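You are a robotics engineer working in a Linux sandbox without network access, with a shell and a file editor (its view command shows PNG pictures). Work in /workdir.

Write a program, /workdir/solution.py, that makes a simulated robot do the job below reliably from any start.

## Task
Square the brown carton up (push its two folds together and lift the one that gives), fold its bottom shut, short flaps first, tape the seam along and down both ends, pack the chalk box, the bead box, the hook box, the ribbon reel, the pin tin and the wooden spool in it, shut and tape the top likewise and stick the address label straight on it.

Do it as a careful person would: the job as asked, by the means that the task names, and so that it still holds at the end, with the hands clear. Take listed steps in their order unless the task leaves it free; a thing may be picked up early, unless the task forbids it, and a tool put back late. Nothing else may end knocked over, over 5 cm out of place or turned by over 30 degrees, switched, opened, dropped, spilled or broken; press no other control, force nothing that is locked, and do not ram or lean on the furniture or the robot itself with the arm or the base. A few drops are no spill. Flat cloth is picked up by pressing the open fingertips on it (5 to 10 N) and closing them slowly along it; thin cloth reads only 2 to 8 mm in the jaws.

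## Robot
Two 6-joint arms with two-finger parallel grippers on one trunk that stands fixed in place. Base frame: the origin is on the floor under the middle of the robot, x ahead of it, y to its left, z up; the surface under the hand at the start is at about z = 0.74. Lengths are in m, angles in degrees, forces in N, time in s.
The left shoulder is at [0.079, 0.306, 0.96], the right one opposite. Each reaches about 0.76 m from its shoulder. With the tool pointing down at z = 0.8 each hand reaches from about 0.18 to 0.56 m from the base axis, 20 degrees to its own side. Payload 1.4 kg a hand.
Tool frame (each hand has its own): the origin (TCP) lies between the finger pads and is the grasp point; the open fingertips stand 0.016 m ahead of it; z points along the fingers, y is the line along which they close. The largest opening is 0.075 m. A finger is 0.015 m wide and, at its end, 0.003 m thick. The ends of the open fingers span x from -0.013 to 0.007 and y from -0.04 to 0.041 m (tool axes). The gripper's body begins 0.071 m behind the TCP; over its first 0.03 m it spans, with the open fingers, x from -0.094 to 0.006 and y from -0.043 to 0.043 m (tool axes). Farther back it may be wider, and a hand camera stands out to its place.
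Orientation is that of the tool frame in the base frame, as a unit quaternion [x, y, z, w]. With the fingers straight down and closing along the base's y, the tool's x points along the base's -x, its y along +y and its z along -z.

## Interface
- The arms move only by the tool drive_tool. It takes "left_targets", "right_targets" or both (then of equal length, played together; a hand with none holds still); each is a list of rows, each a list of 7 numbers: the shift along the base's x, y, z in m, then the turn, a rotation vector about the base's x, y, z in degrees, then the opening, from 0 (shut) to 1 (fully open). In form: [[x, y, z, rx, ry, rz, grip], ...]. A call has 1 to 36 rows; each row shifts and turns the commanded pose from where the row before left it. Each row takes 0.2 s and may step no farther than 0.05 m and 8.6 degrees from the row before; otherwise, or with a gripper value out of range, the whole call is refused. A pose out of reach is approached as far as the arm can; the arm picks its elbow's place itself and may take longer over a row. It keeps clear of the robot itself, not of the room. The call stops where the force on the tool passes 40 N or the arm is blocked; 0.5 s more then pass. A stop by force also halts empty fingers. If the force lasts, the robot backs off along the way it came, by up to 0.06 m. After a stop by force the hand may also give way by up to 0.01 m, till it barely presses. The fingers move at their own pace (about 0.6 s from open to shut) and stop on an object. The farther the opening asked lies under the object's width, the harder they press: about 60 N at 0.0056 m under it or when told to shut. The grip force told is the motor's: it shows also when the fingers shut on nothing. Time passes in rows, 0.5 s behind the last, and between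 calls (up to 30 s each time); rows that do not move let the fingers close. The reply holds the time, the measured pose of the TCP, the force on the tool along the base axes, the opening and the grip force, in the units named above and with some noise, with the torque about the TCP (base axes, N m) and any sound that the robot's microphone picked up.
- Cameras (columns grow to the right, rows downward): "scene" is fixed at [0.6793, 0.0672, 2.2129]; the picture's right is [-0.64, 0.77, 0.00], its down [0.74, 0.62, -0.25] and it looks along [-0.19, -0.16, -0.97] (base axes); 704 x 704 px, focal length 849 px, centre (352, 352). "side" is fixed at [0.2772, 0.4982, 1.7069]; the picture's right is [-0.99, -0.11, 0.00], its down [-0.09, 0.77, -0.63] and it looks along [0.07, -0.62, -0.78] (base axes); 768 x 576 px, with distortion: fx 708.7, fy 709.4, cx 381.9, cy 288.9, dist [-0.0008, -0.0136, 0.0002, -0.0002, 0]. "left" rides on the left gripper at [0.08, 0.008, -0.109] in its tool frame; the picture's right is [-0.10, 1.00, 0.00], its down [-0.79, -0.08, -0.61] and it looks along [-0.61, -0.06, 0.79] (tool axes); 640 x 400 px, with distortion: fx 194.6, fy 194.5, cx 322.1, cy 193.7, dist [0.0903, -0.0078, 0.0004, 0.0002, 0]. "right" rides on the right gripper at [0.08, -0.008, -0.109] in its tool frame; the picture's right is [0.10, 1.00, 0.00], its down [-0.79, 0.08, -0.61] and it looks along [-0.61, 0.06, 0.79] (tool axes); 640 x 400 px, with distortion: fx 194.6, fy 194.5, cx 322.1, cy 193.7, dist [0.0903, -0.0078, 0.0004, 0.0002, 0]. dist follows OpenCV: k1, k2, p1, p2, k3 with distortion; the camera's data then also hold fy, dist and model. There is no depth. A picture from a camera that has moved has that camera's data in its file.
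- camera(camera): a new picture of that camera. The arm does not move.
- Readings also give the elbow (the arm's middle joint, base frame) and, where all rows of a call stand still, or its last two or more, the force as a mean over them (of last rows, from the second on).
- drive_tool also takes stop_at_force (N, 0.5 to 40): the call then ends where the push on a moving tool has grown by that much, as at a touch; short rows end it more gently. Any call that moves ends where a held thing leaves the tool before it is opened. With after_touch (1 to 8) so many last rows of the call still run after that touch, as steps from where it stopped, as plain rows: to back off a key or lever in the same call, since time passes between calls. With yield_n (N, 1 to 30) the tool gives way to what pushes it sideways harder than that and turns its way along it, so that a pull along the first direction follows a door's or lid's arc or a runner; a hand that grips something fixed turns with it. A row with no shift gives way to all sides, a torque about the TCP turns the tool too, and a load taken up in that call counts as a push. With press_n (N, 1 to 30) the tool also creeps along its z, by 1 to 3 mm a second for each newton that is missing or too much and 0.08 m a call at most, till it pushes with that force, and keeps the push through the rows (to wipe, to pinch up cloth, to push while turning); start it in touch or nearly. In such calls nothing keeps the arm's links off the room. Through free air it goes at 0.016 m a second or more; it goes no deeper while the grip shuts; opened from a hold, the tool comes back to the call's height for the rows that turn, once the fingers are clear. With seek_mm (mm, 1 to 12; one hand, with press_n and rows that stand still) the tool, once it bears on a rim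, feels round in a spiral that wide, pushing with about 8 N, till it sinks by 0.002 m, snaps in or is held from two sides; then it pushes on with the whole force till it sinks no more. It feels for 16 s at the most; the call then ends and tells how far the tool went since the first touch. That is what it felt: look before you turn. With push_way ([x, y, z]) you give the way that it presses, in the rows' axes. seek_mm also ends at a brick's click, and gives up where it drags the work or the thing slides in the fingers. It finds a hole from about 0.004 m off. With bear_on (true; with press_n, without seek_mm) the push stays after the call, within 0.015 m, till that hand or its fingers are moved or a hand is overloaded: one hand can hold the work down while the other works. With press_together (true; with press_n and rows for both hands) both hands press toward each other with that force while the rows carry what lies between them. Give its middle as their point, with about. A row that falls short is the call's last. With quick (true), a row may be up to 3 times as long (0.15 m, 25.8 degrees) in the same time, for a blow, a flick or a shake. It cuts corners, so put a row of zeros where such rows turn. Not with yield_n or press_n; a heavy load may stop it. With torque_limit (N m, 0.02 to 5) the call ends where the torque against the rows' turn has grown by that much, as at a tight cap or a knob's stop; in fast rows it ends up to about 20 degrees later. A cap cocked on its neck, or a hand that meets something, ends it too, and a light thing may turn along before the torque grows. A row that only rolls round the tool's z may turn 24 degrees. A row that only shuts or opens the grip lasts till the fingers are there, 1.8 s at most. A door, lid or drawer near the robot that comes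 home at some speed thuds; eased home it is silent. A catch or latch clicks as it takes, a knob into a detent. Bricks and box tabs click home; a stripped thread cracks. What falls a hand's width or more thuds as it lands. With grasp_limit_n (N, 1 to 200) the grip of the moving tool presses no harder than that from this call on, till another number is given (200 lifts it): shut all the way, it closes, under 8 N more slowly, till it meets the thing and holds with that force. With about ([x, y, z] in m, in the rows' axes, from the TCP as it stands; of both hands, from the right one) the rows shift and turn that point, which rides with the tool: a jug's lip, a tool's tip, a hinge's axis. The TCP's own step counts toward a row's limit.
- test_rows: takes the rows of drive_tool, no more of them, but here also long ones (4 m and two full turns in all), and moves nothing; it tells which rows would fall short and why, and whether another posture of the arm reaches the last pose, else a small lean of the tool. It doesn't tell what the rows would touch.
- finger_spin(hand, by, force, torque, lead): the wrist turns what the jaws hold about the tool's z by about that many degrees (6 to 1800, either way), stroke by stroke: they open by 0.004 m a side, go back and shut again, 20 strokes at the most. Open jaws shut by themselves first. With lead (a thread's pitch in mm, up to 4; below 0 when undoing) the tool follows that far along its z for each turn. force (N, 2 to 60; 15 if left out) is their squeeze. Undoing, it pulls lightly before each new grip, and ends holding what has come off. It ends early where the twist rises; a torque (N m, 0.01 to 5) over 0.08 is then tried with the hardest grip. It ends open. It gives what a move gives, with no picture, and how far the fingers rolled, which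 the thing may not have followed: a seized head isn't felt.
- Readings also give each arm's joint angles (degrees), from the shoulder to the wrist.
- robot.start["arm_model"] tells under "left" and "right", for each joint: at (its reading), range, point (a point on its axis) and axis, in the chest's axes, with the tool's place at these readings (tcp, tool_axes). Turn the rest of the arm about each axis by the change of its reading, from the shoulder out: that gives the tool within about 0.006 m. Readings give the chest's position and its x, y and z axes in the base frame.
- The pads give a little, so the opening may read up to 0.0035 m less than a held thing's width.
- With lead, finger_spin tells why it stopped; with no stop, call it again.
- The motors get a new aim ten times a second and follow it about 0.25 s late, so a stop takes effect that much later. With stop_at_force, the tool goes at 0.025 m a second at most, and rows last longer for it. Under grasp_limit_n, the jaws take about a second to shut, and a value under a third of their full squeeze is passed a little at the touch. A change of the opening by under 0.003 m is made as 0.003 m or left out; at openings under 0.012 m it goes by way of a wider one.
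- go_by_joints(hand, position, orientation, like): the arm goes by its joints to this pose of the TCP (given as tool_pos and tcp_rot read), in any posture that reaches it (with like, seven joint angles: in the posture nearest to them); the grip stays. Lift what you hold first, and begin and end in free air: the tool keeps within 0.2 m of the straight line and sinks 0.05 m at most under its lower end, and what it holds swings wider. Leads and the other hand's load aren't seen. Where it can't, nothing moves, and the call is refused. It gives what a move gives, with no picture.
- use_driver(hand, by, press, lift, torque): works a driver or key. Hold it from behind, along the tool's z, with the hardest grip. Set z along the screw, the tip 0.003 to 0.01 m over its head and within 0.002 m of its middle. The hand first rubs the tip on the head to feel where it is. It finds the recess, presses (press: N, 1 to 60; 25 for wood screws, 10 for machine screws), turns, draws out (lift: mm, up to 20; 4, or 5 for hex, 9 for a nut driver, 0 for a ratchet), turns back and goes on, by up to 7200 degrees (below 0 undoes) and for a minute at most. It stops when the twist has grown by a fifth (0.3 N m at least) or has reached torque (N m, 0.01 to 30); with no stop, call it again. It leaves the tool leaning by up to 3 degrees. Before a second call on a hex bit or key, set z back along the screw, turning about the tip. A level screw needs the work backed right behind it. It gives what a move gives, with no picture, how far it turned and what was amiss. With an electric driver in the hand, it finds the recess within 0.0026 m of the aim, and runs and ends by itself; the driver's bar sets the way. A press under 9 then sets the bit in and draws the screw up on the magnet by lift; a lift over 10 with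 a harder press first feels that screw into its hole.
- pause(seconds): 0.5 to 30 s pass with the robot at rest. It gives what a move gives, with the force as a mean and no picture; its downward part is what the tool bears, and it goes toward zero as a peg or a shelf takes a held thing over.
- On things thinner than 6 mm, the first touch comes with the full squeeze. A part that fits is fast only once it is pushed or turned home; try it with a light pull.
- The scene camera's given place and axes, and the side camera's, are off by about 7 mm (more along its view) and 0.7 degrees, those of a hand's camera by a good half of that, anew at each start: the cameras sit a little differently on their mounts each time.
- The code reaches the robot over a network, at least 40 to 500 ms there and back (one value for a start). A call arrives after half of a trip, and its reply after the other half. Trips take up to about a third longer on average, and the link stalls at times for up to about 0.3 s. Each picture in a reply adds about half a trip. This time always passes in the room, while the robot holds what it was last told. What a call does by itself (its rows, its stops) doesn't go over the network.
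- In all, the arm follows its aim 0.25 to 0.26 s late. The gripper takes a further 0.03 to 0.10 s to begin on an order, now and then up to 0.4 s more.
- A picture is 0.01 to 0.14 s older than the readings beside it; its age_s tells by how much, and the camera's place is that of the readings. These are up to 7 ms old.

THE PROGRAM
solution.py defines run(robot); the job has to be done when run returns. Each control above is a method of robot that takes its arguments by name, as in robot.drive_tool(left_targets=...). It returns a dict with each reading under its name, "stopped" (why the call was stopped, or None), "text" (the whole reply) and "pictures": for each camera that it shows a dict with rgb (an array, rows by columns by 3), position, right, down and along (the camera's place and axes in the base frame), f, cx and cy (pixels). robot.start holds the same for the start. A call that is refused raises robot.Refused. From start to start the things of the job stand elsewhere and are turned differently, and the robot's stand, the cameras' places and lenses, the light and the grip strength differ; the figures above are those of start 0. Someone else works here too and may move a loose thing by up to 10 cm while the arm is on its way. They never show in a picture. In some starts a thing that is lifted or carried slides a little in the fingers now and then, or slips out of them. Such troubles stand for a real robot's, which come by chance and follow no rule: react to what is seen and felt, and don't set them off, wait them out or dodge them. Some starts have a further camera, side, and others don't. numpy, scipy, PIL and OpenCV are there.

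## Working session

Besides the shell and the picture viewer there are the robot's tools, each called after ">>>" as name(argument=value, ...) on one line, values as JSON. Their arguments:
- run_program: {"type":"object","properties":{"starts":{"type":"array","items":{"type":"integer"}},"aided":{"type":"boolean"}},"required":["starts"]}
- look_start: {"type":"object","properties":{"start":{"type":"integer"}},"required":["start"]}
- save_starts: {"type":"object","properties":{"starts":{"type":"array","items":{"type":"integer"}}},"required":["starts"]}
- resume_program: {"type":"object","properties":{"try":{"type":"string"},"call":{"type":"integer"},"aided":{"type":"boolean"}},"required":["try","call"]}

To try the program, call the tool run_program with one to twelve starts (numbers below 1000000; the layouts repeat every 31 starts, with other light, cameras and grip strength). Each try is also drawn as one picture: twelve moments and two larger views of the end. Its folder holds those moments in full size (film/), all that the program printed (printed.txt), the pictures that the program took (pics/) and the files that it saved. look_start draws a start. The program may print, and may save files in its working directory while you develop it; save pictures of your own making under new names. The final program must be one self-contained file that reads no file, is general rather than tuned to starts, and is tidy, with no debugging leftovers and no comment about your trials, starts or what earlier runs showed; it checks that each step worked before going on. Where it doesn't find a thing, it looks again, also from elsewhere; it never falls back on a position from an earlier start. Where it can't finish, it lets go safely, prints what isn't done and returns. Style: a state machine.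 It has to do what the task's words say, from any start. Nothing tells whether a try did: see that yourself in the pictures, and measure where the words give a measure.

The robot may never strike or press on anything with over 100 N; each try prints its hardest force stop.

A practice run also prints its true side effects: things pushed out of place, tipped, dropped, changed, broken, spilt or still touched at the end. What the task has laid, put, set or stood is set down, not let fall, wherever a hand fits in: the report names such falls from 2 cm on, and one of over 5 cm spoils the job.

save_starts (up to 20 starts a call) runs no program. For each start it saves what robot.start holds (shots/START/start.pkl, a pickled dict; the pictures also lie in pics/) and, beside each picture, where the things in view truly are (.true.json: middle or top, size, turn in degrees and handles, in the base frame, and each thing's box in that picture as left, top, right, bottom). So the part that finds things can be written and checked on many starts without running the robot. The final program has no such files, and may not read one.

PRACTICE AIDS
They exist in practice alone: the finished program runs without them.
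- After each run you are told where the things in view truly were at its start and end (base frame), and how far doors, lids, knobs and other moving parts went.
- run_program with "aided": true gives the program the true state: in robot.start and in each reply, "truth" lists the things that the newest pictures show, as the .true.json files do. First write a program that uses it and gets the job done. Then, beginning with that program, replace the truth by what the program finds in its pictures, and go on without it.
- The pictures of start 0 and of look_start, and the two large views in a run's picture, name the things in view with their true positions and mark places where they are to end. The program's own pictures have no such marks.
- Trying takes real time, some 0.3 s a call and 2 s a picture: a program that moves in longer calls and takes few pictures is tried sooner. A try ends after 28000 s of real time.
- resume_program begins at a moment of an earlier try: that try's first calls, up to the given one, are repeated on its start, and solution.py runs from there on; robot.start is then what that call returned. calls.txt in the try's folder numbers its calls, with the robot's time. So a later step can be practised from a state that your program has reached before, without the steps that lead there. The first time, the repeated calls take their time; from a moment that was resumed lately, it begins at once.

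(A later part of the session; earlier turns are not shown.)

```bash
cd /workdir; cat src/job.py; cat src/job1.py
```

```text
from job5 import *


# ---------------------------------------------------------------- the state machine

TRIES = 7


class Job(Labeller):
    """Each state does one step, checks it and returns the next state. After trouble it is entered anew."""

    def __init__(self, robot):
        super().__init__(robot)
        self.troubles = (Trouble, robot.Refused)
        self.gun_home = self.way_in = None
        self.guesses, self.seams = [], 0
        self.labelled = False

    def survey(self):
        self.carton, self.room = None, Room()
        self.park()
        scene = self.eyes.look('scene')
        flat = self.find('flat carton', [scene])
        scene.spread = vec(0, 0, 0.015, 0, 0, 0) + 1e-6
        fit = Fit(lying_flat(flat.place, flat.yaw), loose(0.012, 3), [scene])
        self.carton, self.eyes.scene_move = fit.shape, fit.moves[0] @ self.eyes.scene_move
        self.eyes.place(scene)
        for name in ('rod block', 'sheet'):
            self.note(name, [scene])
            self.room.anchor()
        views = self.true_up(scene)
        for name in ('rod block', 'tape gun', 'sheet', 'label', *ITEMS):
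            self.note(name, views[:1])
            self.room.anchor()
        self.gun_home = self.room.seen['tape gun']
        return self.clear_bench

    def clear_bench(self):
        """Puts aside the items that lie where the carton will be worked on, or behind that place."""
        C = upright(*PACKING_SPOTS[0], True)
        for name in ITEMS:
            seen, blocks = self.room.seen[name], self.around(name)
            if distances(seen.place[None], [WORK_ZONE])[0] < 0:
                margin, take = plan_take(seen, blocks)
                blocks += C.blocks() + [WORK_ZONE]
                further, put = plan_put(seen.kind, take, plan_packing(C, name, {}, blocks)[1], self.room, blocks)
                if min(margin, further) > 0:
                    self.lift_item(name, take)
                    self.put_item(*put)
        return self.make_room

    def make_room(self):
        self.park()
        self.review()
        C, blocks = self.locate(loose(0.01, 3, 3), ()), self.room.blocks()
        margin = min(squaring_margins(C, self.room, blocks))
        if margin < 6:
            better, goal = squaring_place(C, self.room, blocks)
            TRACE('slide', margin, better, goal.middle - C.middle, goal.yaw - C.yaw)
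            gun = self.room.seen['tape gun']
            if min(better, plan_slide(C, goal, blocks)[0]) < 6 and gun_gap(lying_gun(gun.place, gun.yaw), C.blocks()) < 50:
                further, aside = gun_aside(gun, C, self.room, self.around('tape gun'))
                if further > 8:
                    self.move_gun(aside)
                    return self.make_room
            if better > margin + 3:
                self.slide_flat(goal)
                self.locate(loose(0.01, 4))
        return self.square

    def square(self):
        self.guesses = [self.carton.but(skew=a) for a in (2, 25, 50, 78)]
        self.open_up()
        if self.locate(loose(0.006, 2, 8, 3, 3)).skew < 55:
            raise Trouble('the carton has folded up again')
        return self.stand

    def spot(self, spots, margins, what, sealed=False):
        goal = required(best_place(spots, sealed or self.carton.sealed, margins, self.room, self.room.blocks()), what)
        TRACE('goal', goal.middle, goal.yaw)
        return goal

    def stand(self):
        """Brings the carton, open end up and squared, to a place where it can be worked on."""
        C = self.carton
        self.review()
        spots, margins = (PACKING_SPOTS, packing_margins) if C.sealed else (FOLDING_SPOTS, short_flap_margins)
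        lying, askew = C.w[2] < 0.5, not C.sealed and abs(C.skew - 90) > 5.5 and min(C.flaps[k] for k in 'LR') < 14
        if not (lying or askew or min(margins(C, self.room.blocks())) < 1):
            return self.fetch if C.sealed else self.fold_short

        def all_margins(goal, blocks):
            yield plan_raising(C, before_shearing(goal), blocks)[0] + 5
            yield from margins(goal, blocks)

        if self.packed:
            self.bend('F', -1, self.spot(spots, margins, 'shift the carton'))
        else:
            self.guesses = [C, self.spot(spots, all_margins, 'stand the carton up')]
            self.raise_up(self.guesses[1])
        self.locate(loose(0.008, 3, 4, 3, 4))
        return self.stand

    def fold_short(self):
        for k in 'NF':
            if self.carton.flaps[k] > 3.5 and min(self.carton.flaps[s] for s in 'LR') < 12:
                self.bend(k, -10)
                self.locate(loose(0.008, 3, 3, 2, 5))
        for k in 'RL':
            if self.carton.flaps[k] < 14:
                self.bend(k, BEND[k])
                if self.locate(loose(0.008, 3, 3, 8, 2)).flaps[k] < 14:
                    raise Trouble('a short flap has not bent')
        if min(self.carton.flaps[k] for k in 'LR') < 58:
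            self.press_short_flaps()
            self.locate(loose(0.008, 3, 3, 8, 2))
        return self.crease_short

    def crease_short(self):
        for k in 'RLRLRL':
            if self.carton.flaps[k] < 86:
                self.squeeze(k)
                if min(self.carton.flaps[s] for s in 'LR') >= 86:
                    self.locate(loose(0.008, 3, 2, 6, 2))
        if min(self.carton.flaps[k] for k in 'LR') < 85:
            raise Trouble('the short flaps do not stay down')
        return self.fold_long

    def fold_long(self):
        self.review()
        goal = self.spot(SEALING_SPOTS, sealing_margins, 'tape the seam')
        for k in 'NF':
            if self.carton.flaps[k] < 28:
                self.bend(k, BEND[k], goal)
                if self.locate(loose(0.01, 4, 1.5, 3, 8)).flaps[k] < 28:
                    raise Trouble('a long flap has not bent')
        return self.take_gun

    def take_gun(self):
        """Takes the gun for work, after placing the carton and the gun for that if need be."""
        seen = self.room.seen['tape gun']
        if min(taping_margins(self.carton, self.room.blocks('tape gun'))) < 1:
            self.carry(self.spot(SEALING_SPOTS, taping_margins, 'tape the seam'))
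            self.locate(loose(0.008, 3, 1, 2, 4))
        elif min(gun_margins(lying_gun(seen.place, seen.yaw), WORK_HOLD, self.around('tape gun'))) < 1:
            self.move_gun(required(gun_rest(self.gun_home, self.room, self.around('tape gun')), 'turn the tape gun round'))
        else:
            self.lift_gun(WORK_HOLD)
            return self.tape
        return self.take_gun

    def tape(self):
        self.guesses = [self.carton, self.carton.but(**SHUT)]
        self.tape_seam()
        return self.check_tape

    def check_tape(self):
        self.guesses = [self.carton.but(**SHUT), self.carton.but(N=43, F=43)]
        self.rest_gun()
        if min(self.locate(loose(0.008, 3, 1, 0, 6), HANDS, (), self.guesses).flaps.values()) < 80:
            return self.take_gun
        self.seams += 1
        near_home = gap(self.room.seen['tape gun'].T, self.gun_home.T)[0] < 0.2
        return self.turn_round if near_home and self.seams < 2 else self.return_gun

    def rest_gun(self):
        if self.hold is not None:
            margin, rest = gun_rest(self.gun_home, self.room, self.around())
            self.lay_gun(rest if margin > 1 else lying_gun(self.gun_place.place, self.gun_place.yaw))

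    def turn_round(self):
        self.review()
        end = self.spot(PACKING_SPOTS, packing_margins, 'pack the carton', True)
        self.carry(self.spot(SWINGING_SPOTS, lambda C, blocks: swinging_margins(C, blocks, self.carton, end), 'turn the carton over'))
        self.locate(loose(0.008, 3, 1))
        return self.lay_on_side

    def lay_on_side(self):
        self.guesses = [self.carton, turned_over(self.carton)]
        self.swing_over()
        if not self.locate(loose(0.015, 4, 1.5, 1, 2), HANDS, (), self.guesses).sealed:
            raise Trouble('the carton has not swung over')
        return self.stand

    def fetch(self):
        """Takes the next item as it has to go into the carton, or first puts it where it can be taken so."""
        waiting = [name for name in ITEMS if name not in self.packed]
        if not waiting:
            self.locate(loose(0.008, 3, 1, 2, 2))
            return self.fold_short
        relays = []
        for name in waiting:
            seen, blocks = self.room.seen[name], self.around(name)
            flat = alike(seen.kind, name)
            if flat:
                self.way_in, wanted = plan_packing(self.carton, name, self.packed | {'bumps': self.bumps}, blocks)
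            else:
                wanted = functools.partial(plan_tipping, blocks=blocks)
            margin, take = wanted(seen)
            if margin > 4:
                if flat:
                    self.lift_item(name, take)
                    return self.stow
                further, put = plan_put(name, tipped_flat(name, take), None, self.room, blocks)
            else:
                margin, take = plan_take(seen, blocks)
                further, put = plan_put(seen.kind, take, wanted, self.room, blocks)
            relays.append((min(margin + 3, further), (name, take, put)))
            if relays[-1][0] > 2.5:
                break
        name, take, put = required(max(relays, key=lambda r: r[0]), 'take an item')
        self.lift_item(name, take)
        self.put_item(*put)
        return self.fetch

    def stow(self):
        if self.held:
            self.set_inside(self.way_in)
        return self.fetch

    def return_gun(self):
        home = self.gun_home
        self.move_gun(lying_gun(home.place, home.yaw))
        self.park()
        self.note('tape gun')
        d, a = gap(self.room.seen['tape gun'].T, home.T)
        if d > 0.02 or a > 10:
            raise Trouble('the tape gun is not back in its place')
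        return self.turn_round if self.seams < 2 else self.stick_label

    def stick_label(self):
        if not self.labelled:
            if self.label is None:
                self.peel()
            self.lay_label()
        return self.smooth_label

    def smooth_label(self):
        self.locate(loose(0.006, 2))
        askew = self.dab_label()
        self.park()
        print('Done.' if abs(askew) < 5 else 'Not done: the label is %.0f degrees askew.' % abs(askew))

    def free_hands(self):
        """Lets go of the carton, notes what has left the fingers, takes both hands into the open and empties them."""
        arms = self.arms
        if self.labelled:
            self.label, arms.load['left'], arms.opening['left'] = None, NO_LOAD, max(arms.opening['left'], 0.012)
        for hand in HANDS:
            pinching = not len(arms.load[hand]) and arms.width(hand) > arms.opening[hand] + 0.0008
            arms.play({hand: [arms.pose(hand)] * 4}, {hand: min(OPEN, arms.width(hand) + 0.025)} if pinching else None)
        if self.hold is not None and arms.width('right') < 0.012:
            self.lose('tape gun', 'right')
        if self.held and not self.still_held():
            self.lose(self.held[0], self.held[2][0])
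        for hand in HANDS:
            arms.withdraw(hand, self.around())
        if self.held:
            self.put_back()
        self.rest_gun()
        self.park([h for h in HANDS if not len(arms.load[h])])

    def lose(self, name, hand):
        """Notes that a thing has left a hand. Till it is seen again, it is taken to lie under it."""
        self.hold = self.held = None
        self.arms.weight[hand], self.arms.load[hand] = (0.0, TIP), NO_LOAD
        self.room.seen[name] = Sighting(name, vec(*self.arms.tip(hand)[:2], TABLE + STENCILS[name].height), self.gun_home.yaw, 0.0)
        self.fallen.add(name)

    def regroup(self, state):
        """Finds out how things stand after trouble, and returns the state to go on with."""
        self.free_hands()
        if state == self.survey:
            return state
        guesses = [C for C in dict.fromkeys((self.carton, *self.guesses)) if max(abs(C.w[2]), abs(C.f[2])) > 0.9999]
        C = self.locate(loose(0.012, 4, 1.5 if self.seams else 8, 8, 8), [h for h in HANDS if not len(self.arms.load[h])], (), guesses)
        for name in [name for name, seen in self.room.seen.items() if not seen.score]:
            (self.seek if name in ITEMS else self.note)(name)
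        self.review()
        if C.w[2] < 0.5 and state != self.clear_bench:
            return self.stand if C.skew > 55 else self.make_room
        if state in (self.fold_short, self.crease_short, self.fetch) and max(C.flaps[k] for k in 'NF') < 10:
            return self.stand
        return self.take_gun if state == self.tape else state

    def give_up(self):
        for step in (self.free_hands, self.park):
            try:
                step()
            except self.troubles as trouble:
                print('While letting go:', trouble)
        steps = [('shutting and taping the bottom', self.seams > 0), *[('packing the ' + name, name in self.packed) for name in ITEMS],
                 ('shutting and taping the top', self.seams > 1), ('sticking the label on', self.labelled), ('tidying up', False)]
        print('Not done:', ', '.join(step for step, done in steps if not done) + '.')

    def run(self, state):
        """Goes from state to state. Gives up where one is entered too often without the job getting on."""
        entries, upset = collections.Counter(), False
        while state:
            stage = (state.__name__, self.seams, len(self.packed))
            entries[stage] += 1
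            if entries[stage] > TRIES * (1 + (state == self.fetch)):
                return self.give_up()
            try:
                if upset:
                    state, upset = self.regroup(state), False
                CHECKPOINT(self, state)
                self.guesses = [self.carton]
                state = state()
            except self.troubles as trouble:
                print('Trouble in %s: %s' % (state.__name__, trouble))
                BLAME()
                upset = True


def run(robot):
    job = Job(robot)
    job.run(job.survey)
from eyes import *


# ---------------------------------------------------------------- keeping track of things

SURE = {'flat carton': 0.35, 'rod block': 0.45, 'sheet': 0.55, 'label': 0.72, 'tape gun': 0.8}


def loose(place=0.008, yaw=3.0, skew=0.0, short=0.0, long=0.0, tilt=0.0):
    """How far the carton's pose and shape may be from what is thought."""
    return vec(place, place, 0.002 * tilt, tilt, tilt, yaw, skew, short, short, long, long) + 1e-6


def agree(a, b):
    """Whether two sightings are of a thing that lies the same way in the same place."""
    return math.dist(a.place[:2], b.place[:2]) < 0.016 and abs(a.yaw - b.yaw) < 12 and alike(a.kind, b.kind)


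class Bench:
    """What the robot knows of the bench and the carton, and how it finds that out."""

    def __init__(self, robot):
        self.arms = Arms(robot)
        self.eyes = Eyes(robot, self.arms)
        self.room = Room()
        self.carton = self.hold = self.gun_place = self.held = self.label = None
        self.slippery, self.bumps, self.fallen, self.packed = [], [], set(), {}

    def around(self, *without):
        """All that a travelling arm has to keep clear of."""
        return self.room.blocks(*without) + (self.carton.blocks() if self.carton else [])

    def park(self, hands=HANDS):
        for hand in sorted(hands, key=lambda h: -self.arms.pose(h)[2, 3]):
            self.arms.park(hand, self.around())

    def go(self, hand, T, opening=None, blocks=None, **options):
        """Takes a hand to T; the other one, if it is idle and in the way, makes room."""
        goal = arm_balls(hand, reach(hand, T), self.arms.shape(hand))
        if arms_gap(goal, self.arms.balls(other(hand))) < 0.1:
            self.park([other(hand)])
        self.arms.travel(hand, T, self.around() if blocks is None else blocks, opening, **options)

    def go_both(self, poses, opening):
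        goals = {h: arm_balls(h, reach(h, poses[h]), hand_balls(opening)) for h in HANDS}
        for hand in sorted(HANDS, key=lambda h: -min(arms_gap(goals[h], self.arms.balls(other(h))), 0.1)):
            self.arms.travel(hand, poses[hand], self.around(), opening)

    def region(self, name):
        """Where a thing is looked for: middle, reach, yaw, its swing, and the places that others take up."""
        room = self.room
        if name == 'flat carton':
            return vec(0.47, -0.22, TABLE), (0.28, 0.35), -88, 48
        if room.bench is None:
            ahead = {'rod block': (0.06, 0.5, 0), 'tape gun': (-0.07, -0.34, 0)}[name]
            return self.carton.middle + ahead, 0.2, 5, 25
        yaw = azimuth(room.bench[:3, 0])
        if name == 'tape gun' and name in room.seen:
            return room.seen[name].place, 0.25 if name in self.fallen else 0.15, room.seen[name].yaw, 180 if name in self.fallen else 60
        if name in Room.LANDMARKS:
            T = room.bench @ Room.LANDMARKS[name]
            return T[:3, 3], 0.13, azimuth(T[:3, 0]), 25
        if name == 'sheet':
            return apply(room.bench, (0.43, 0.48, 0)), 0.13, yaw, 25
        if name == 'label':
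            return apply(room.bench, (0.37, 0.82, 0)), 0.2, yaw - 90, 55
        others = [b for n in room.seen if n not in (name, 'rod block') for b in room.shapes(n)]
        taken = [standing(apply(room.bench, (*p, 0)), yaw, (1, 1, 0.2)) for p in ((-0.5, 0.8), (-0.5, 0), (0.4, 1.45))]
        taken += [Block(b.T, b.half + 0.012) for b in others]
        taken += [Block(shifted(b.T, lift * UP), b.half + 0.008) for b in self.carton.blocks() for lift in (0.015, 0.035)]
        if name in self.fallen:
            return apply(room.bench, (0.3, 0.5, 0)), (0.38, 0.55), 0, 180, vacancy(taken, others + [self.carton.solid()] + self.carton.blocks())
        return apply(room.bench, (0.23, 0.74, 0)), 0.29, 0, 180, vacancy(taken)

    def views_of(self, target, reach):
        """One view after another of a patch of the table: the scene camera's, then the hands' from several sides."""
        yield self.eyes.look('scene')
        hands = sorted(HANDS, key=lambda h: np.linalg.norm(target - arm_base(h)))
        for i, (x, y) in enumerate(((0, 0), (-0.5, 0), (0.5, 0), (0, -0.5), (0, 0.5))):
            hand = hands[i == 3]
            if self.eyes.watch(hand, target + np.max(reach) * vec(x, y, 0), 0.15, self.around(), 25 * i, distances=(0.3, 0.36, 0.43)):
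                yield self.eyes.look(hand)
                yield self.eyes.look('scene')

    def sight(self, view, name, *region, **options):
        """The best match of a thing in a view; one that has fallen may lie in any way."""
        kinds = [kind for kind in FALLEN if kind.startswith(name) and name in self.fallen] or [name]
        seen = max((search(view, kind, *region, **options) for kind in kinds), key=lambda s: s.score)
        yaw, period = self.room.seen.get(name, seen).yaw, min(STENCILS[seen.kind].period, 180 if name in ITEMS else 360)
        return Sighting(seen.kind, seen.place, yaw + wrap(seen.yaw - yaw, period or 1e-6), seen.score)

    def find(self, name, views=()):
        """Looks for a thing on the table, first in the given views and then in new ones."""
        region = self.region(name)
        patch = (self.room.seen[name].place, 0.3) if name in self.room.seen else region[:2]
        for view in itertools.chain(views, self.views_of(*patch)):
            sighting = self.sight(view, name, *region)
            if sighting.score > SURE.get(name, 0.6):
                return sighting
        self.fallen.add(name)
        raise Trouble('the %s was not found' % name)

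    def note(self, name, views=()):
        self.room.seen[name] = self.find(name, views)

    def approach(self, hand, name, hover, opening):
        """Takes a hand over a thing and checks that it has not been moved, from there or else from elsewhere."""
        was = self.room.seen[name]
        self.go(hand, hover(was), opening)
        seen = self.sight(self.eyes.look(hand), name, was.place, 0.03, was.yaw, 180 if name in ITEMS else 30)
        unclear = seen.score < 0.8 * SURE.get(name, 0.6)
        if unclear:
            self.park()
            found = self.find(name)
            seen = seen if seen.score > 0.55 * SURE.get(name, 0.6) and agree(seen, found) else found
        self.room.seen[name] = seen
        if not agree(seen, was):
            raise Trouble('the %s is not where it was seen' % name)
        if unclear:
            self.go(hand, hover(seen), opening)
        return seen

    def review(self):
        """Checks with the scene camera that the loose things in its sight are still in their places."""
        view = self.eyes.look('scene')
        for name in [n for n in ('tape gun', 'label', *ITEMS) if n in self.room.seen]:
            was, eye = self.room.seen[name], view.T[:3, 3]
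            P = np.array([apply(was.T, (*p, 0)) + d for p, _, _ in STENCILS[name].parts for d in 0.025 * SHELL[SHELL[:, 2] == 0][::3]])
            far = np.linalg.norm(P - eye, axis=1, keepdims=True)
            if view.shows(P).all() and first_hits(eye, (P - eye) / far, self.carton.blocks())[0].min() > 8:
                sure = SURE.get(name, 0.6)
                if search(view, was.kind, was.place, 0.004, was.yaw, 0).score < 0.75 * sure:
                    seen = self.sight(view, name, *self.region(name))
                    TRACE('review', name, seen.score, seen.place - was.place)
                    self.room.seen[name] = seen if seen.score > sure else was

    def true_up(self, scene):
        """Views the flat carton from many poses to learn how the arms and cameras truly lie. Returns the views."""
        arms, C, sightings, views = self.arms, self.carton, [], []
        blocks = [Block(b.T, b.half + 0.025) for b in self.around()] + [standing((0.6, 0), 0, (0.85, 2, 0.1))]
        for hand in HANDS:
            poses = [T for T in vantages(hand, C.middle, (0.29, 0.38)) if spare(hand, ik(hand, T)) > 10
                     and comfort({hand: T}, 0, blocks) > 10 and T[2, 3] > TABLE + 0.14]
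            joints = np.array([ik(hand, T) for T in poses]) * vec(2, 2, 2, 1, 1, 0.7)
            picked = [0]
            while len(picked) < 5:
                picked.append(int(np.linalg.norm(joints[:, None] - joints[picked], axis=2).min(axis=1).argmax()))
            for i in sorted(picked[1:], key=lambda k: joints[k, 5]) + [0]:
                arms.travel(hand, poses[i], blocks, 0)
                view = self.eyes.look(hand)
                fit = Fit(C, loose(0, 0), [view])
                views.append(view)
                if fit.found > 80 and fit.support > 0.5:
                    sightings.append((hand, view.reads[hand], fit.moves[0] @ view.tool @ arms.truing[hand].mount,
                                      fit.P[-6:, -6:] * np.outer(view.spread, view.spread)))
            arms.park(hand, blocks)
        again = Fit(C, loose(0.006, 1.5), [self.eyes.look('scene')])
        if again.support < 0.5 or np.linalg.norm(again.shape.middle - C.middle) > 0.004:
            raise Trouble('the carton moved while it was measured')
        truing, slide, misses = calibrate(sightings, C.middle)
        if min(sum(s[0] == h and m < 60 for s, m in zip(sightings, misses)) for h in HANDS) < 3:
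            raise Trouble('the views of the carton do not agree')
        arms.true_up(truing)
        self.carton, self.eyes.doubt = C.but(slide @ C.T), 1.0
        scene.pivot, scene.spread = scene.T[:3, 3], vec(0.007, 0.007, 0.012, 0.7, 0.7, 0.7)
        self.eyes.scene_move = Fit(self.carton, loose(0, 0), [scene]).moves[0] @ self.eyes.scene_move
        return [self.eyes.place(view) for view in [scene] + views]

    def locate(self, spread, watchers=HANDS, cameras=(), guesses=()):
        """Fits the carton to the pictures of the scene camera, of some hands that go to look and of other cameras."""
        watchers = [h for h in watchers if self.eyes.watch(h, self.carton.middle, 0.16, self.around())]
        views, guesses = [self.eyes.look(camera) for camera in ('scene', *watchers, *cameras)], guesses or [self.carton]
        fits = [Fit(C, spread, views) for C in guesses]
        if max(fit.support for fit in fits) < 0.6:
            fits += [Fit(roughly(views[0], C), np.maximum(2 * spread, loose(0.015, 6)), views) for C in guesses]
        fit = max(fits, key=lambda f: f.support * f.found ** 0.15)
        if fit.support < 0.4:
            raise Trouble('the carton does not look as it should')
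        self.carton = fit.shape
        return self.carton
```

```bash
cd /workdir; cat src/job2.py src/job3.py
```

```text
from job1 import *


# ---------------------------------------------------------------- handling the carton

CLAMP_FORCE = 6.0


def required(plan, what):
    margin, option = plan
    if margin < 0.5:
        raise Trouble('there is no room to ' + what)
    return option


class Folder(Bench):
    """The moves that shift, open, turn and fold the carton."""

    def touch(self, hand, T, level=TABLE):
        """Feels for a level under a pose. Returns by how much it seems to lie too high, and the hand's lag in free air."""
        self.arms.line(hand, shifted(T, (level + 0.01 - apply(T, TIP)[2]) * UP), step=0.012)
        self.arms.shift(hand, -0.002 * UP)
        trail = self.arms.lag(hand)
        error = self.arms.feel(hand, -0.002 * UP, trail) - level
        TRACE('table', hand, error, trail)
        if abs(error) > 0.011:
            raise Trouble('something is in the way of the fingers')
        return error, trail

    def clamped(self, points, plans, force, down=0.0):
        """The commands under which the two fingertips push toward each other at the points."""
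        way = force * unit(points['right'] - points['left'])
        return {h: loaded(h, clamping(points, h, plans[h]), [(SIDE[h] * way - down * UP, points[h])]) for h in HANDS}

    def slide_flat(self, goal):
        arms, C = self.arms, self.carton
        plans, depth = required(plan_slide(C, goal, self.room.blocks()), 'slide the carton')
        errors = dict.fromkeys(HANDS, 0.0)

        def points(C, out, up):
            return {h: vec(*p[:2], TABLE + errors[h] + up) for h, p in folds(C, depth, out).items()}

        self.go_both(self.clamped(points(C, 0.011, 0.06), plans, 0), 0)
        C = self.unmoved(loose(0.004, 1))
        for h in HANDS:
            errors[h], _ = self.touch(h, clamping(points(C, 0.011, 0), h, plans[h]))
            arms.shift(h, 0.004 * UP)
        arms.both(*[self.clamped(points(C, out, 0.0005), plans, *push) for out, push in ((0.011, [0]), (0.002, [0]), (0.002, (2.5, 1.5)))], step=0.004)
        way = [C.but(blend(C.T, goal.T, s)) for s in (0.25, 0.5, 0.75, 1)]
        arms.both(*[self.clamped(points(c, 0.002, 0.0005), plans, 2.5, 1.5) for c in way], step=0.007)
        self.carton = goal
        arms.both(*[self.clamped(points(goal, 0.011, up), plans, 0) for up in (0.003, 0.07)], step=0.01)

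    def unmoved(self, spread):
        """Checks with all cameras that the carton is still where the hands have come for it."""
        was = self.carton
        d, a = gap(was.T, self.locate(spread, (), HANDS).T)
        if d > 0.012 or a > 5:
            raise Trouble('the carton has been moved')
        return self.carton

    def pin_lower_layer(self, pin):
        """Sets the left fingertips on the strip of the lower layer that shows under the upper one; returns their pose."""
        arms, height = self.arms, 0.0022
        error, trail = self.touch('left', shifted(pin_pose(self.carton, *pin), 0.018 * self.carton.w))
        for beyond in (0.003, 0.004, 0.005, 0.003, 0.006):
            C = self.carton
            before = shifted(pin_pose(C, *pin), 0.011 * C.w + (error + height) * UP)
            arms.line('left', shifted(before, 0.007 * C.w + 0.003 * UP), before, step=0.003)
            arms.settle('left', before, 0.0008)
            arms.shift('left', -(0.011 + beyond) * C.w, step=0.003)
            rise = arms.feel('left', -0.002 * UP - 0.0005 * C.w, trail) - TABLE - error
            TRACE('rise', rise)
            if abs(rise - BOARD) < 0.0018:
                return arms.pose('left')
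            height += math.copysign(0.0012, BOARD - rise)
            arms.shift('left', 0.009 * UP)
            self.locate(loose(0.004, 1.5), (), HANDS)
        raise Trouble('the finger missed the lower layer')

    def open_up(self):
        arms = self.arms
        pin, lifter = required(plan_squaring(self.carton, self.room.blocks()), 'square the carton')
        self.go_both({'left': shifted(pin_pose(self.carton, *pin), 0.018 * self.carton.w + 0.05 * UP),
                      'right': shifted(fold_pose(self.carton, *lifter, 0), 0.018 * self.carton.e + 0.05 * UP)}, 0)
        C = self.unmoved(loose(0.004, 1))
        low = (self.touch('right', shifted(fold_pose(C, *lifter, 0), 0.018 * C.e))[0] - 0.0065) * UP
        arms.line('right', shifted(fold_pose(C, *lifter, 2), low + 0.018 * C.e))
        T = self.pin_lower_layer(pin)
        arms.line('left', loaded('left', T, [(-15 * UP, apply(T, TIP))]), step=0.004)
        C = self.locate(loose(0.004, 1.5), (), HANDS)

        def swing(angles, step):
            arms.line('right', *[shifted(fold_pose(C, *lifter, a), low - 0.009 * C.e * ramp(-a, -90, -30)) for a in angles], step=step)

        swing(range(2, 43, 8), 0.004)
        self.carton = C.but(skew=42)
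        if abs(self.locate(loose(0.004, 1.5, 8), (), HANDS).skew - 42) > 15:
            raise Trouble('the fold did not give')
        C = self.carton
        swing([*range(48, 135, 8), 134, *range(126, 69, -8)], 0.012)
        self.carton = C.but(skew=84)
        arms.shift('right', 0.03 * C.e + 0.03 * UP)
        arms.line('left', T, shifted(T, 0.025 * C.w + 0.012 * UP), step=0.008)

    def pinch(self, hand, force):
        self.arms.grip(hand, 0, grasp_limit_n=force)
        if not 0.0008 < self.arms.width(hand) < 0.008:
            raise Trouble('the fingers missed the flap')

    def let_go(self, hand, opening=0.03, back=0.045):
        self.arms.grip(hand, opening)
        self.arms.line(hand, backed(self.arms.cmd[hand], back))

    def raise_up(self, goal):
        """Takes the carton by its far flap and stands it at the goal, squared."""
        arms, C = self.arms, self.carton
        goal = before_shearing(goal)
        option = required(plan_raising(C, goal, self.room.blocks()), 'stand the carton up')
        TRACE('raise', option)
        self.go('right', backed(raising(C, goal, *option)[0][1], 0.04), 0.036)
        steps = raising(self.unmoved(loose(0.004, 1.5, 2, 1, 2)), goal, *option)
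        path = [T for _, T in steps]
        arms.line('right', *path[:2], step=0.01)
        arms.line('right', path[2], step=0.01, opening=0.022)
        self.pinch('right', 30)
        arms.line('right', *path[3:], step=0.012)
        leaning = steps[-1][0]
        self.carton = leaning.but(skew=90 if C.sealed else 78)
        self.carton = self.carton.but(shifted(leaning.T, leaning.hinge('F')[0] - self.carton.hinge('F')[0]))
        for _ in range(0 if C.sealed else 4):
            C = self.locate(loose(0.008, 3, 8, 1, 3, 2), ['left'], ['right'])
            if abs(C.skew - 90) < 2:
                break
            shear = -(WIDTH * C.g @ C.e + math.copysign(0.002, C.g @ C.e)) * heading(C.yaw)
            T = on_far_flap(leaning, 74, option[1])
            leaning = leaning.but(shifted(leaning.T, shear))
            arms.line('right', shifted(T, -0.008 * C.f), shifted(T, shear - 0.008 * C.f), on_far_flap(leaning, 79, option[1]), step=0.008)
            self.carton = C.but(skew=90)
        arms.line('right', set_down(leaning, option[1]), step=0.005, opening=0.0125 * C.sealed)
        self.carton = upright(self.carton.middle + 0.015 * leaning.f, self.carton.yaw, C.sealed, **C.flaps)
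        self.let_go('right', back=0.036)

    def clamp_ends(self, place, plans):
        """Takes the standing carton between two fingertips. Returns the commands for holding it elsewhere."""
        def at(C, lift, force=CLAMP_FORCE, out=0.0):
            return self.clamped(ends(C, place, out, lift), plans, force)

        self.go_both(at(self.carton, 0, 0, 0.02), 0)
        C = self.unmoved(loose(0.004, 1.5, 1))
        self.arms.both(at(C, 0, 0), at(C, 0), step=0.005)
        return at

    def carry(self, goal):
        """Shifts the carton to the goal when its upper end is shut."""
        plans = required(plan_carry(self.carton, goal, self.room.blocks()), 'shift the carton')
        TRACE('carry', plans)
        at, C = self.clamp_ends(HANDLE, plans), self.carton
        self.arms.both(*[at(C.but(blend(C.T, goal.T, s)), 0.004) for s in (0, 0.25, 0.5, 0.75, 1)], step=0.006)
        C = self.carton = C.but(goal.T)
        self.arms.both(at(C, 0), at(C, 0, 0), at(C, 0.01, 0, 0.02), step=0.008)

    def swing_over(self):
        """Lifts the carton by two points off its middle, so that it swings onto its side, and lays it down."""
        plans = required(plan_swing(self.carton, self.room.blocks(), self.slippery), 'turn the carton over')
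        TRACE('swing', plans)
        at, C = self.clamp_ends(PIVOT, plans), self.carton
        self.arms.both(at(C, 0.028), step=0.005)
        leaning = C.but(about(near_foot(C) + (WIDTH + 2 * BOARD) * C.f, turn(C.e, -12)) @ C.T)
        if self.locate(loose(0.004, 1.5, tilt=2), (), HANDS, [C, leaning]).f[2] > -0.08:
            self.slippery += plans.values()
            self.arms.both(at(C, 0.028, 0, 0.02), step=0.008)
            raise Trouble('the fingertips slide on the carton')
        nearer = C.but(shifted(C.T, -0.045 * C.f))
        self.carton = turned_over(C)
        self.arms.both(at(C, SWING_HEIGHT), at(C, 0.06), at(nearer, 0.043), step=0.005)
        PEEK(self)
        self.arms.both(at(nearer, 0.043, 0), at(nearer, 0.05, 0, 0.025), step=0.008)

    def bend(self, k, angle, goal=None):
        """Pinches a flap, draws the carton by it to the goal, if any, and bends it on its crease.

        The hand bears down on an empty carton, which would else tip over rather than bend."""
        arms, C = self.arms, self.carton
        hold = required(plan_bend(C, k, angle, self.room.blocks(), goal), 'bend a flap')
        hand = hold[0]
        TRACE('bend', k, hold)
        self.go(hand, backed(bent(C, k, flap_hold(C, k, *hold), C.flaps[k]), 0.045), 0.035)
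        C = self.unmoved(loose(0.004, 1.5, 1.5, 3, 3))
        arms.line(hand, bent(C, k, flap_hold(C, k, *hold), C.flaps[k]), step=0.012)
        self.pinch(hand, 40 if k in 'LR' else 60)
        lift = 0.005 if k in 'LR' else 0.002
        arms.shift(hand, lift * UP)
        C = C.but(goal.T) if goal else C
        foot = C.hinge(k)[0] + WIDTH * C.hinge(k)[1] - SIDE[hand] * 0.06 * C.e

        def arc(a, b, lift, force=0.0):
            poses = [shifted(bent(C, k, flap_hold(C, k, *hold), x), lift * UP) for x in np.linspace(a, b, int(abs(b - a) / 6) + 2)]
            return [loaded(hand, T, [(-force * UP, foot)]) for T in poses]

        trial = min(angle, C.flaps[k] + 24)
        arms.line(hand, *arc(C.flaps[k], trial, lift), step=0.008)
        TRACE('trial', twist(arms.pose(hand) @ inv(arms.cmd[hand]), arms.cmd[hand][:3, 3]), arms.force(hand))
        if arms.pose(hand)[2, 3] - arms.cmd[hand][2, 3] > 0.016:
            arms.line(hand, *arc(trial, C.flaps[k], 0), step=0.008)
            self.carton = C
            raise Trouble('a flap jams')
        arms.line(hand, *arc(trial, angle, lift, 3.5 * (angle > 60 and not C.sealed)), step=0.008)
        PEEK(self)
        arms.line(hand, *arc(angle, 0.53 * angle, 0), step=0.008)
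        self.carton = C.but(**{k: 0.48 * angle})
        self.let_go(hand, 0.028)

    def press_short_flaps(self):
        """Presses both short flaps down into the carton, each against the other."""
        arms, C = self.arms, self.carton
        plans = required(plan_press(C, self.room.blocks()), 'press the short flaps')
        TRACE('press', plans)

        def poses(angles, force, up=0.0):
            spots = {h: pressing(C, h, plans[h], a) for h, a in zip(HANDS, angles)}
            return {h: loaded(h, shifted(T, up * UP), [(force * push, point)]) for h, (T, point, push) in spots.items()}

        self.go_both(poses([C.flaps[k] - 22 for k in 'LR'], 0), 0)
        C = self.unmoved(loose(0.004, 1.5, 1.5, 4, 2))
        start = vec(C.flaps['L'], C.flaps['R'])
        arms.both(poses(start - 5, 0), *[poses(a, 3.5) for a in np.linspace(start + 5, (PRESS, PRESS), 14)], step=0.007)
        arms.both(*[poses((a, a), 3.5) for a in (112, 96, 80)], poses((65, 65), 0), poses((55, 55), 0, 0.06), step=0.012)
        self.carton = C.but(L=69, R=69)

    def squeeze(self, k):
        """Overbends a short flap that is nearly down by squeezing it toward its wall."""
        arms = self.arms
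        option = required(plan_squeeze(self.carton, k, self.room.blocks()), 'crease a short flap')
        hand = option[0]
        TRACE('squeeze', k, option)
        self.go(hand, astride(self.carton, k, option, 0.05, -0.05), 0.07)
        C = self.unmoved(loose(0.004, 1.5, 1.5, 4, 2))
        above = astride(C, k, option, 0.05, -0.036)
        arms.line(hand, above, grasp_limit_n=45)
        arms.settle(hand, above)
        arms.shift(hand, -0.046 * UP, step=0.008)
        miss = arms.tip(hand) - apply(astride(C, k, option, 0.05, 0.01), TIP)
        TRACE('down', miss @ C.T[:3, :3], arms.force(hand))
        if miss[2] > 0.007 or np.linalg.norm(miss) > 0.014:
            arms.line(hand, above, step=0.01)
            raise Trouble('the fingers do not get astride the wall')
        arms.line(hand, astride(C, k, option, 0.052, DEPTH), step=0.008, opening=0.062)
        for opening in (0.046, 0.034, 0.022, 0.013):
            arms.play({hand: [astride(C, k, option, opening, DEPTH)] * 2}, {hand: opening})
        PEEK(self, hand)
        arms.line(hand, astride(C, k, option, 0.048, 0.02), step=0.012, opening=0.06)
        arms.line(hand, astride(C, k, option, 0.048, -0.05), step=0.01)
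        self.carton = C.but(**{k: 91})
from job2 import *


# ---------------------------------------------------------------- working with the tape gun

ROLL_FORCE, CLEAR = 6.5, END + ROLLER_RADIUS


class Taper(Folder):
    """The moves with the tape gun."""

    def lift_gun(self, hold):
        arms = self.arms
        seen = self.approach('right', 'tape gun', lambda seen: over_gun(lying_gun(seen.place, seen.yaw), hold), 0.055)
        T = lying_gun(seen.place, seen.yaw) @ hold
        arms.line('right', backed(T, 0.05), T, step=0.012)
        arms.grip('right', 0, grasp_limit_n=200)
        if not 0.014 < arms.width('right') < 0.026:
            raise Trouble('the fingers missed the handle of the tape gun')
        PEEK(self, 'right')
        self.gun_place = self.room.seen.pop('tape gun')
        self.hold, arms.load['right'] = hold, gun_load(hold)
        arms.weight['right'] = GUN_WEIGHT, apply(inv(hold), GUN_MIDDLE)
        arms.shift('right', 0.05 * UP, step=0.008)
        PEEK(self, 'right')

    def lay_gun(self, G):
        arms, T = self.arms, G @ self.hold
        self.go('right', shifted(T, 0.05 * UP), step=0.025)
        arms.line('right', shifted(T, 0.002 * UP), step=0.007)
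        PEEK(self, 'right')
        arms.weight['right'], arms.load['right'], self.hold = (0.0, TIP), NO_LOAD, None
        self.room.seen['tape gun'] = Sighting('tape gun', G[:3, 3] + 0.028 * UP, azimuth(G[:3, 0]))
        arms.line('right', T)
        self.let_go('right', 0.05, 0.08)

    def move_gun(self, goal):
        seen = self.room.seen['tape gun']
        self.lift_gun(required(plan_plain_hold([lying_gun(seen.place, seen.yaw), goal], self.around('tape gun')), 'take the tape gun'))
        self.lay_gun(goal)

    def roll(self, *spots, step=0.006):
        """Takes the roller through spots: along the seam, above the top, the gun's slope, and its push along and down.

        Returns where it has got to: along, across and above."""
        C, path = self.carton, []
        for along, up, slope, push, down in spots:
            G = working_gun(C, along, up, slope)
            pushes = [(push * C.e - down * UP, apply(G, ROLLER))]
            path.append(loaded('right', G @ self.hold, pushes))
        heard = len(self.arms.sounds)  # dev
        self.arms.line('right', *path, step=step)
        G = self.arms.pose('right', pushes) @ inv(self.hold)
        TRACE('roll', vec(*spots[-1]), (apply(G, ROLLER) - C.top) @ C.T[:3, :3], round(math.degrees(math.atan2(-G[2, 0], G[:3, 0] @ C.e))), self.arms.sounds[heard:])
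        return (apply(G, ROLLER) - C.top) @ C.T[:3, :3]

    def strips(self):
        """For each strip of tape since this was last asked, how often it was heard coming off the roll."""
        heard, self.arms.sounds = ''.join(self.arms.sounds), []
        return [part.count('rip') for part in heard.split('snap')]

    def hold_down(self, T, point, force):
        """Lowers the left hand to T and presses down there with a point of it."""
        self.arms.line('left', T, loaded('left', T, [(-force * UP, apply(T, point))]), step=0.007)
        TRACE('hold', apply(self.arms.pose('left', [(-force * UP, apply(T, point))]), point) - apply(T, point), self.arms.force('left'))

    def tape_seam(self):
        arms, C, blocks = self.arms, self.carton, self.room.blocks()
        paddle = required(plan_paddle(C, blocks), 'hold the flaps down')
        self.go('right', working_gun(C, 0.155, -0.055, 88) @ self.hold, step=0.025)
        arms.travel('left', shifted(paddle_pose(C, paddle), 0.085 * UP), self.around(), 0)
        C = self.unmoved(loose(0.004, 1.5, 1, 3, 4))
        self.hold_down(paddle_pose(C, paddle), PALM_SIDE, 22)
        self.carton = C.but(L=90, R=90, N=88, F=88)
        C = self.locate(loose(0.006, 2, 1, 0, 4), (), ['left'])
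        if min(C.flaps.values()) < 80:
            raise Trouble('the long flaps do not go down')
        self.strips()
        self.roll((CLEAR, -0.046, 88, 0, 0), (CLEAR, -0.046, 88, -ROLL_FORCE, 0))
        for up in (-0.036, -0.024, -0.008):
            self.roll((CLEAR, up, 88, -ROLL_FORCE, -1))
        first = self.strips()
        self.roll((CLEAR, -0.004, 88, -1, -1))
        for up in (0.02, 0.027):
            if self.roll((CLEAR, up - 0.004, 88, 0, -1), (0.112, up + 0.004, 88, 0, 0), (0.098, up, 88, 0, 0))[0] < 0.103:
                break
        raised = self.roll((0.096, 0.014, 88, 0, ROLL_FORCE))[2] - 0.0125
        self.hold = shifted(self.hold, (-0.7 * np.clip(raised, -0.006, 0.012), 0, 0))
        self.roll((0.05, 0.014, 88, -1, ROLL_FORCE))
        begun = self.strips()
        PEEK(self, 'left')
        steady = steady_pose(C, required(plan_steady(C, blocks), 'hold the carton'))
        arms.line('left', paddle_pose(C, paddle), shifted(paddle_pose(C, paddle), 0.04 * UP), step=0.01)
        if first[-1] < 2 or len(begun) > 1 or not begun[0]:
            raise Trouble('the tape has not taken hold')
        arms.travel('left', shifted(steady, 0.035 * UP), self.around())
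        self.hold_down(shifted(steady, 0.004 * UP), TIP, 16)
        for along, slope in ((0, 78), (-0.04, 60), (-0.075, 52), (-0.104, 46)):
            self.roll((along, 0.014, slope, -1, ROLL_FORCE))
        top = self.strips()
        PEEK(self)
        self.roll((-0.106, 0.014, 45, -1, 0), (-CLEAR - 0.004, 0.012, 40, -1, 0), (-CLEAR - 0.004, -0.012, 38, 0, 1))
        for up in (-0.012, -0.022, -0.032, -0.042):
            self.roll((-CLEAR, up, 38, ROLL_FORCE, 1))
        last = self.strips()
        PEEK(self, 'left')
        self.roll((-CLEAR, -0.042, 38, 1, 1), (-CLEAR, -0.054, 42, 1, 1))
        for slope in range(46, 75, 4):
            if len(last) == 1 and 'snap' not in arms.sounds:
                self.roll((-CLEAR, -0.054, slope, 2, 1))
        self.roll((-0.15, -0.05, 60, 0, 0), (-0.16, 0.05, 65, 0, 0), step=0.012)
        self.roll((-0.02, 0.08, 70, 0, 0), step=0.02)
        arms.line('left', steady, shifted(steady, 0.045 * UP), step=0.01)
        TRACE('rips', first, begun, top, last)
        if len(top) > 1 or top[0] < 4 or last[0] < 2:
            raise Trouble('the tape does not run along the whole seam and down both ends')
```

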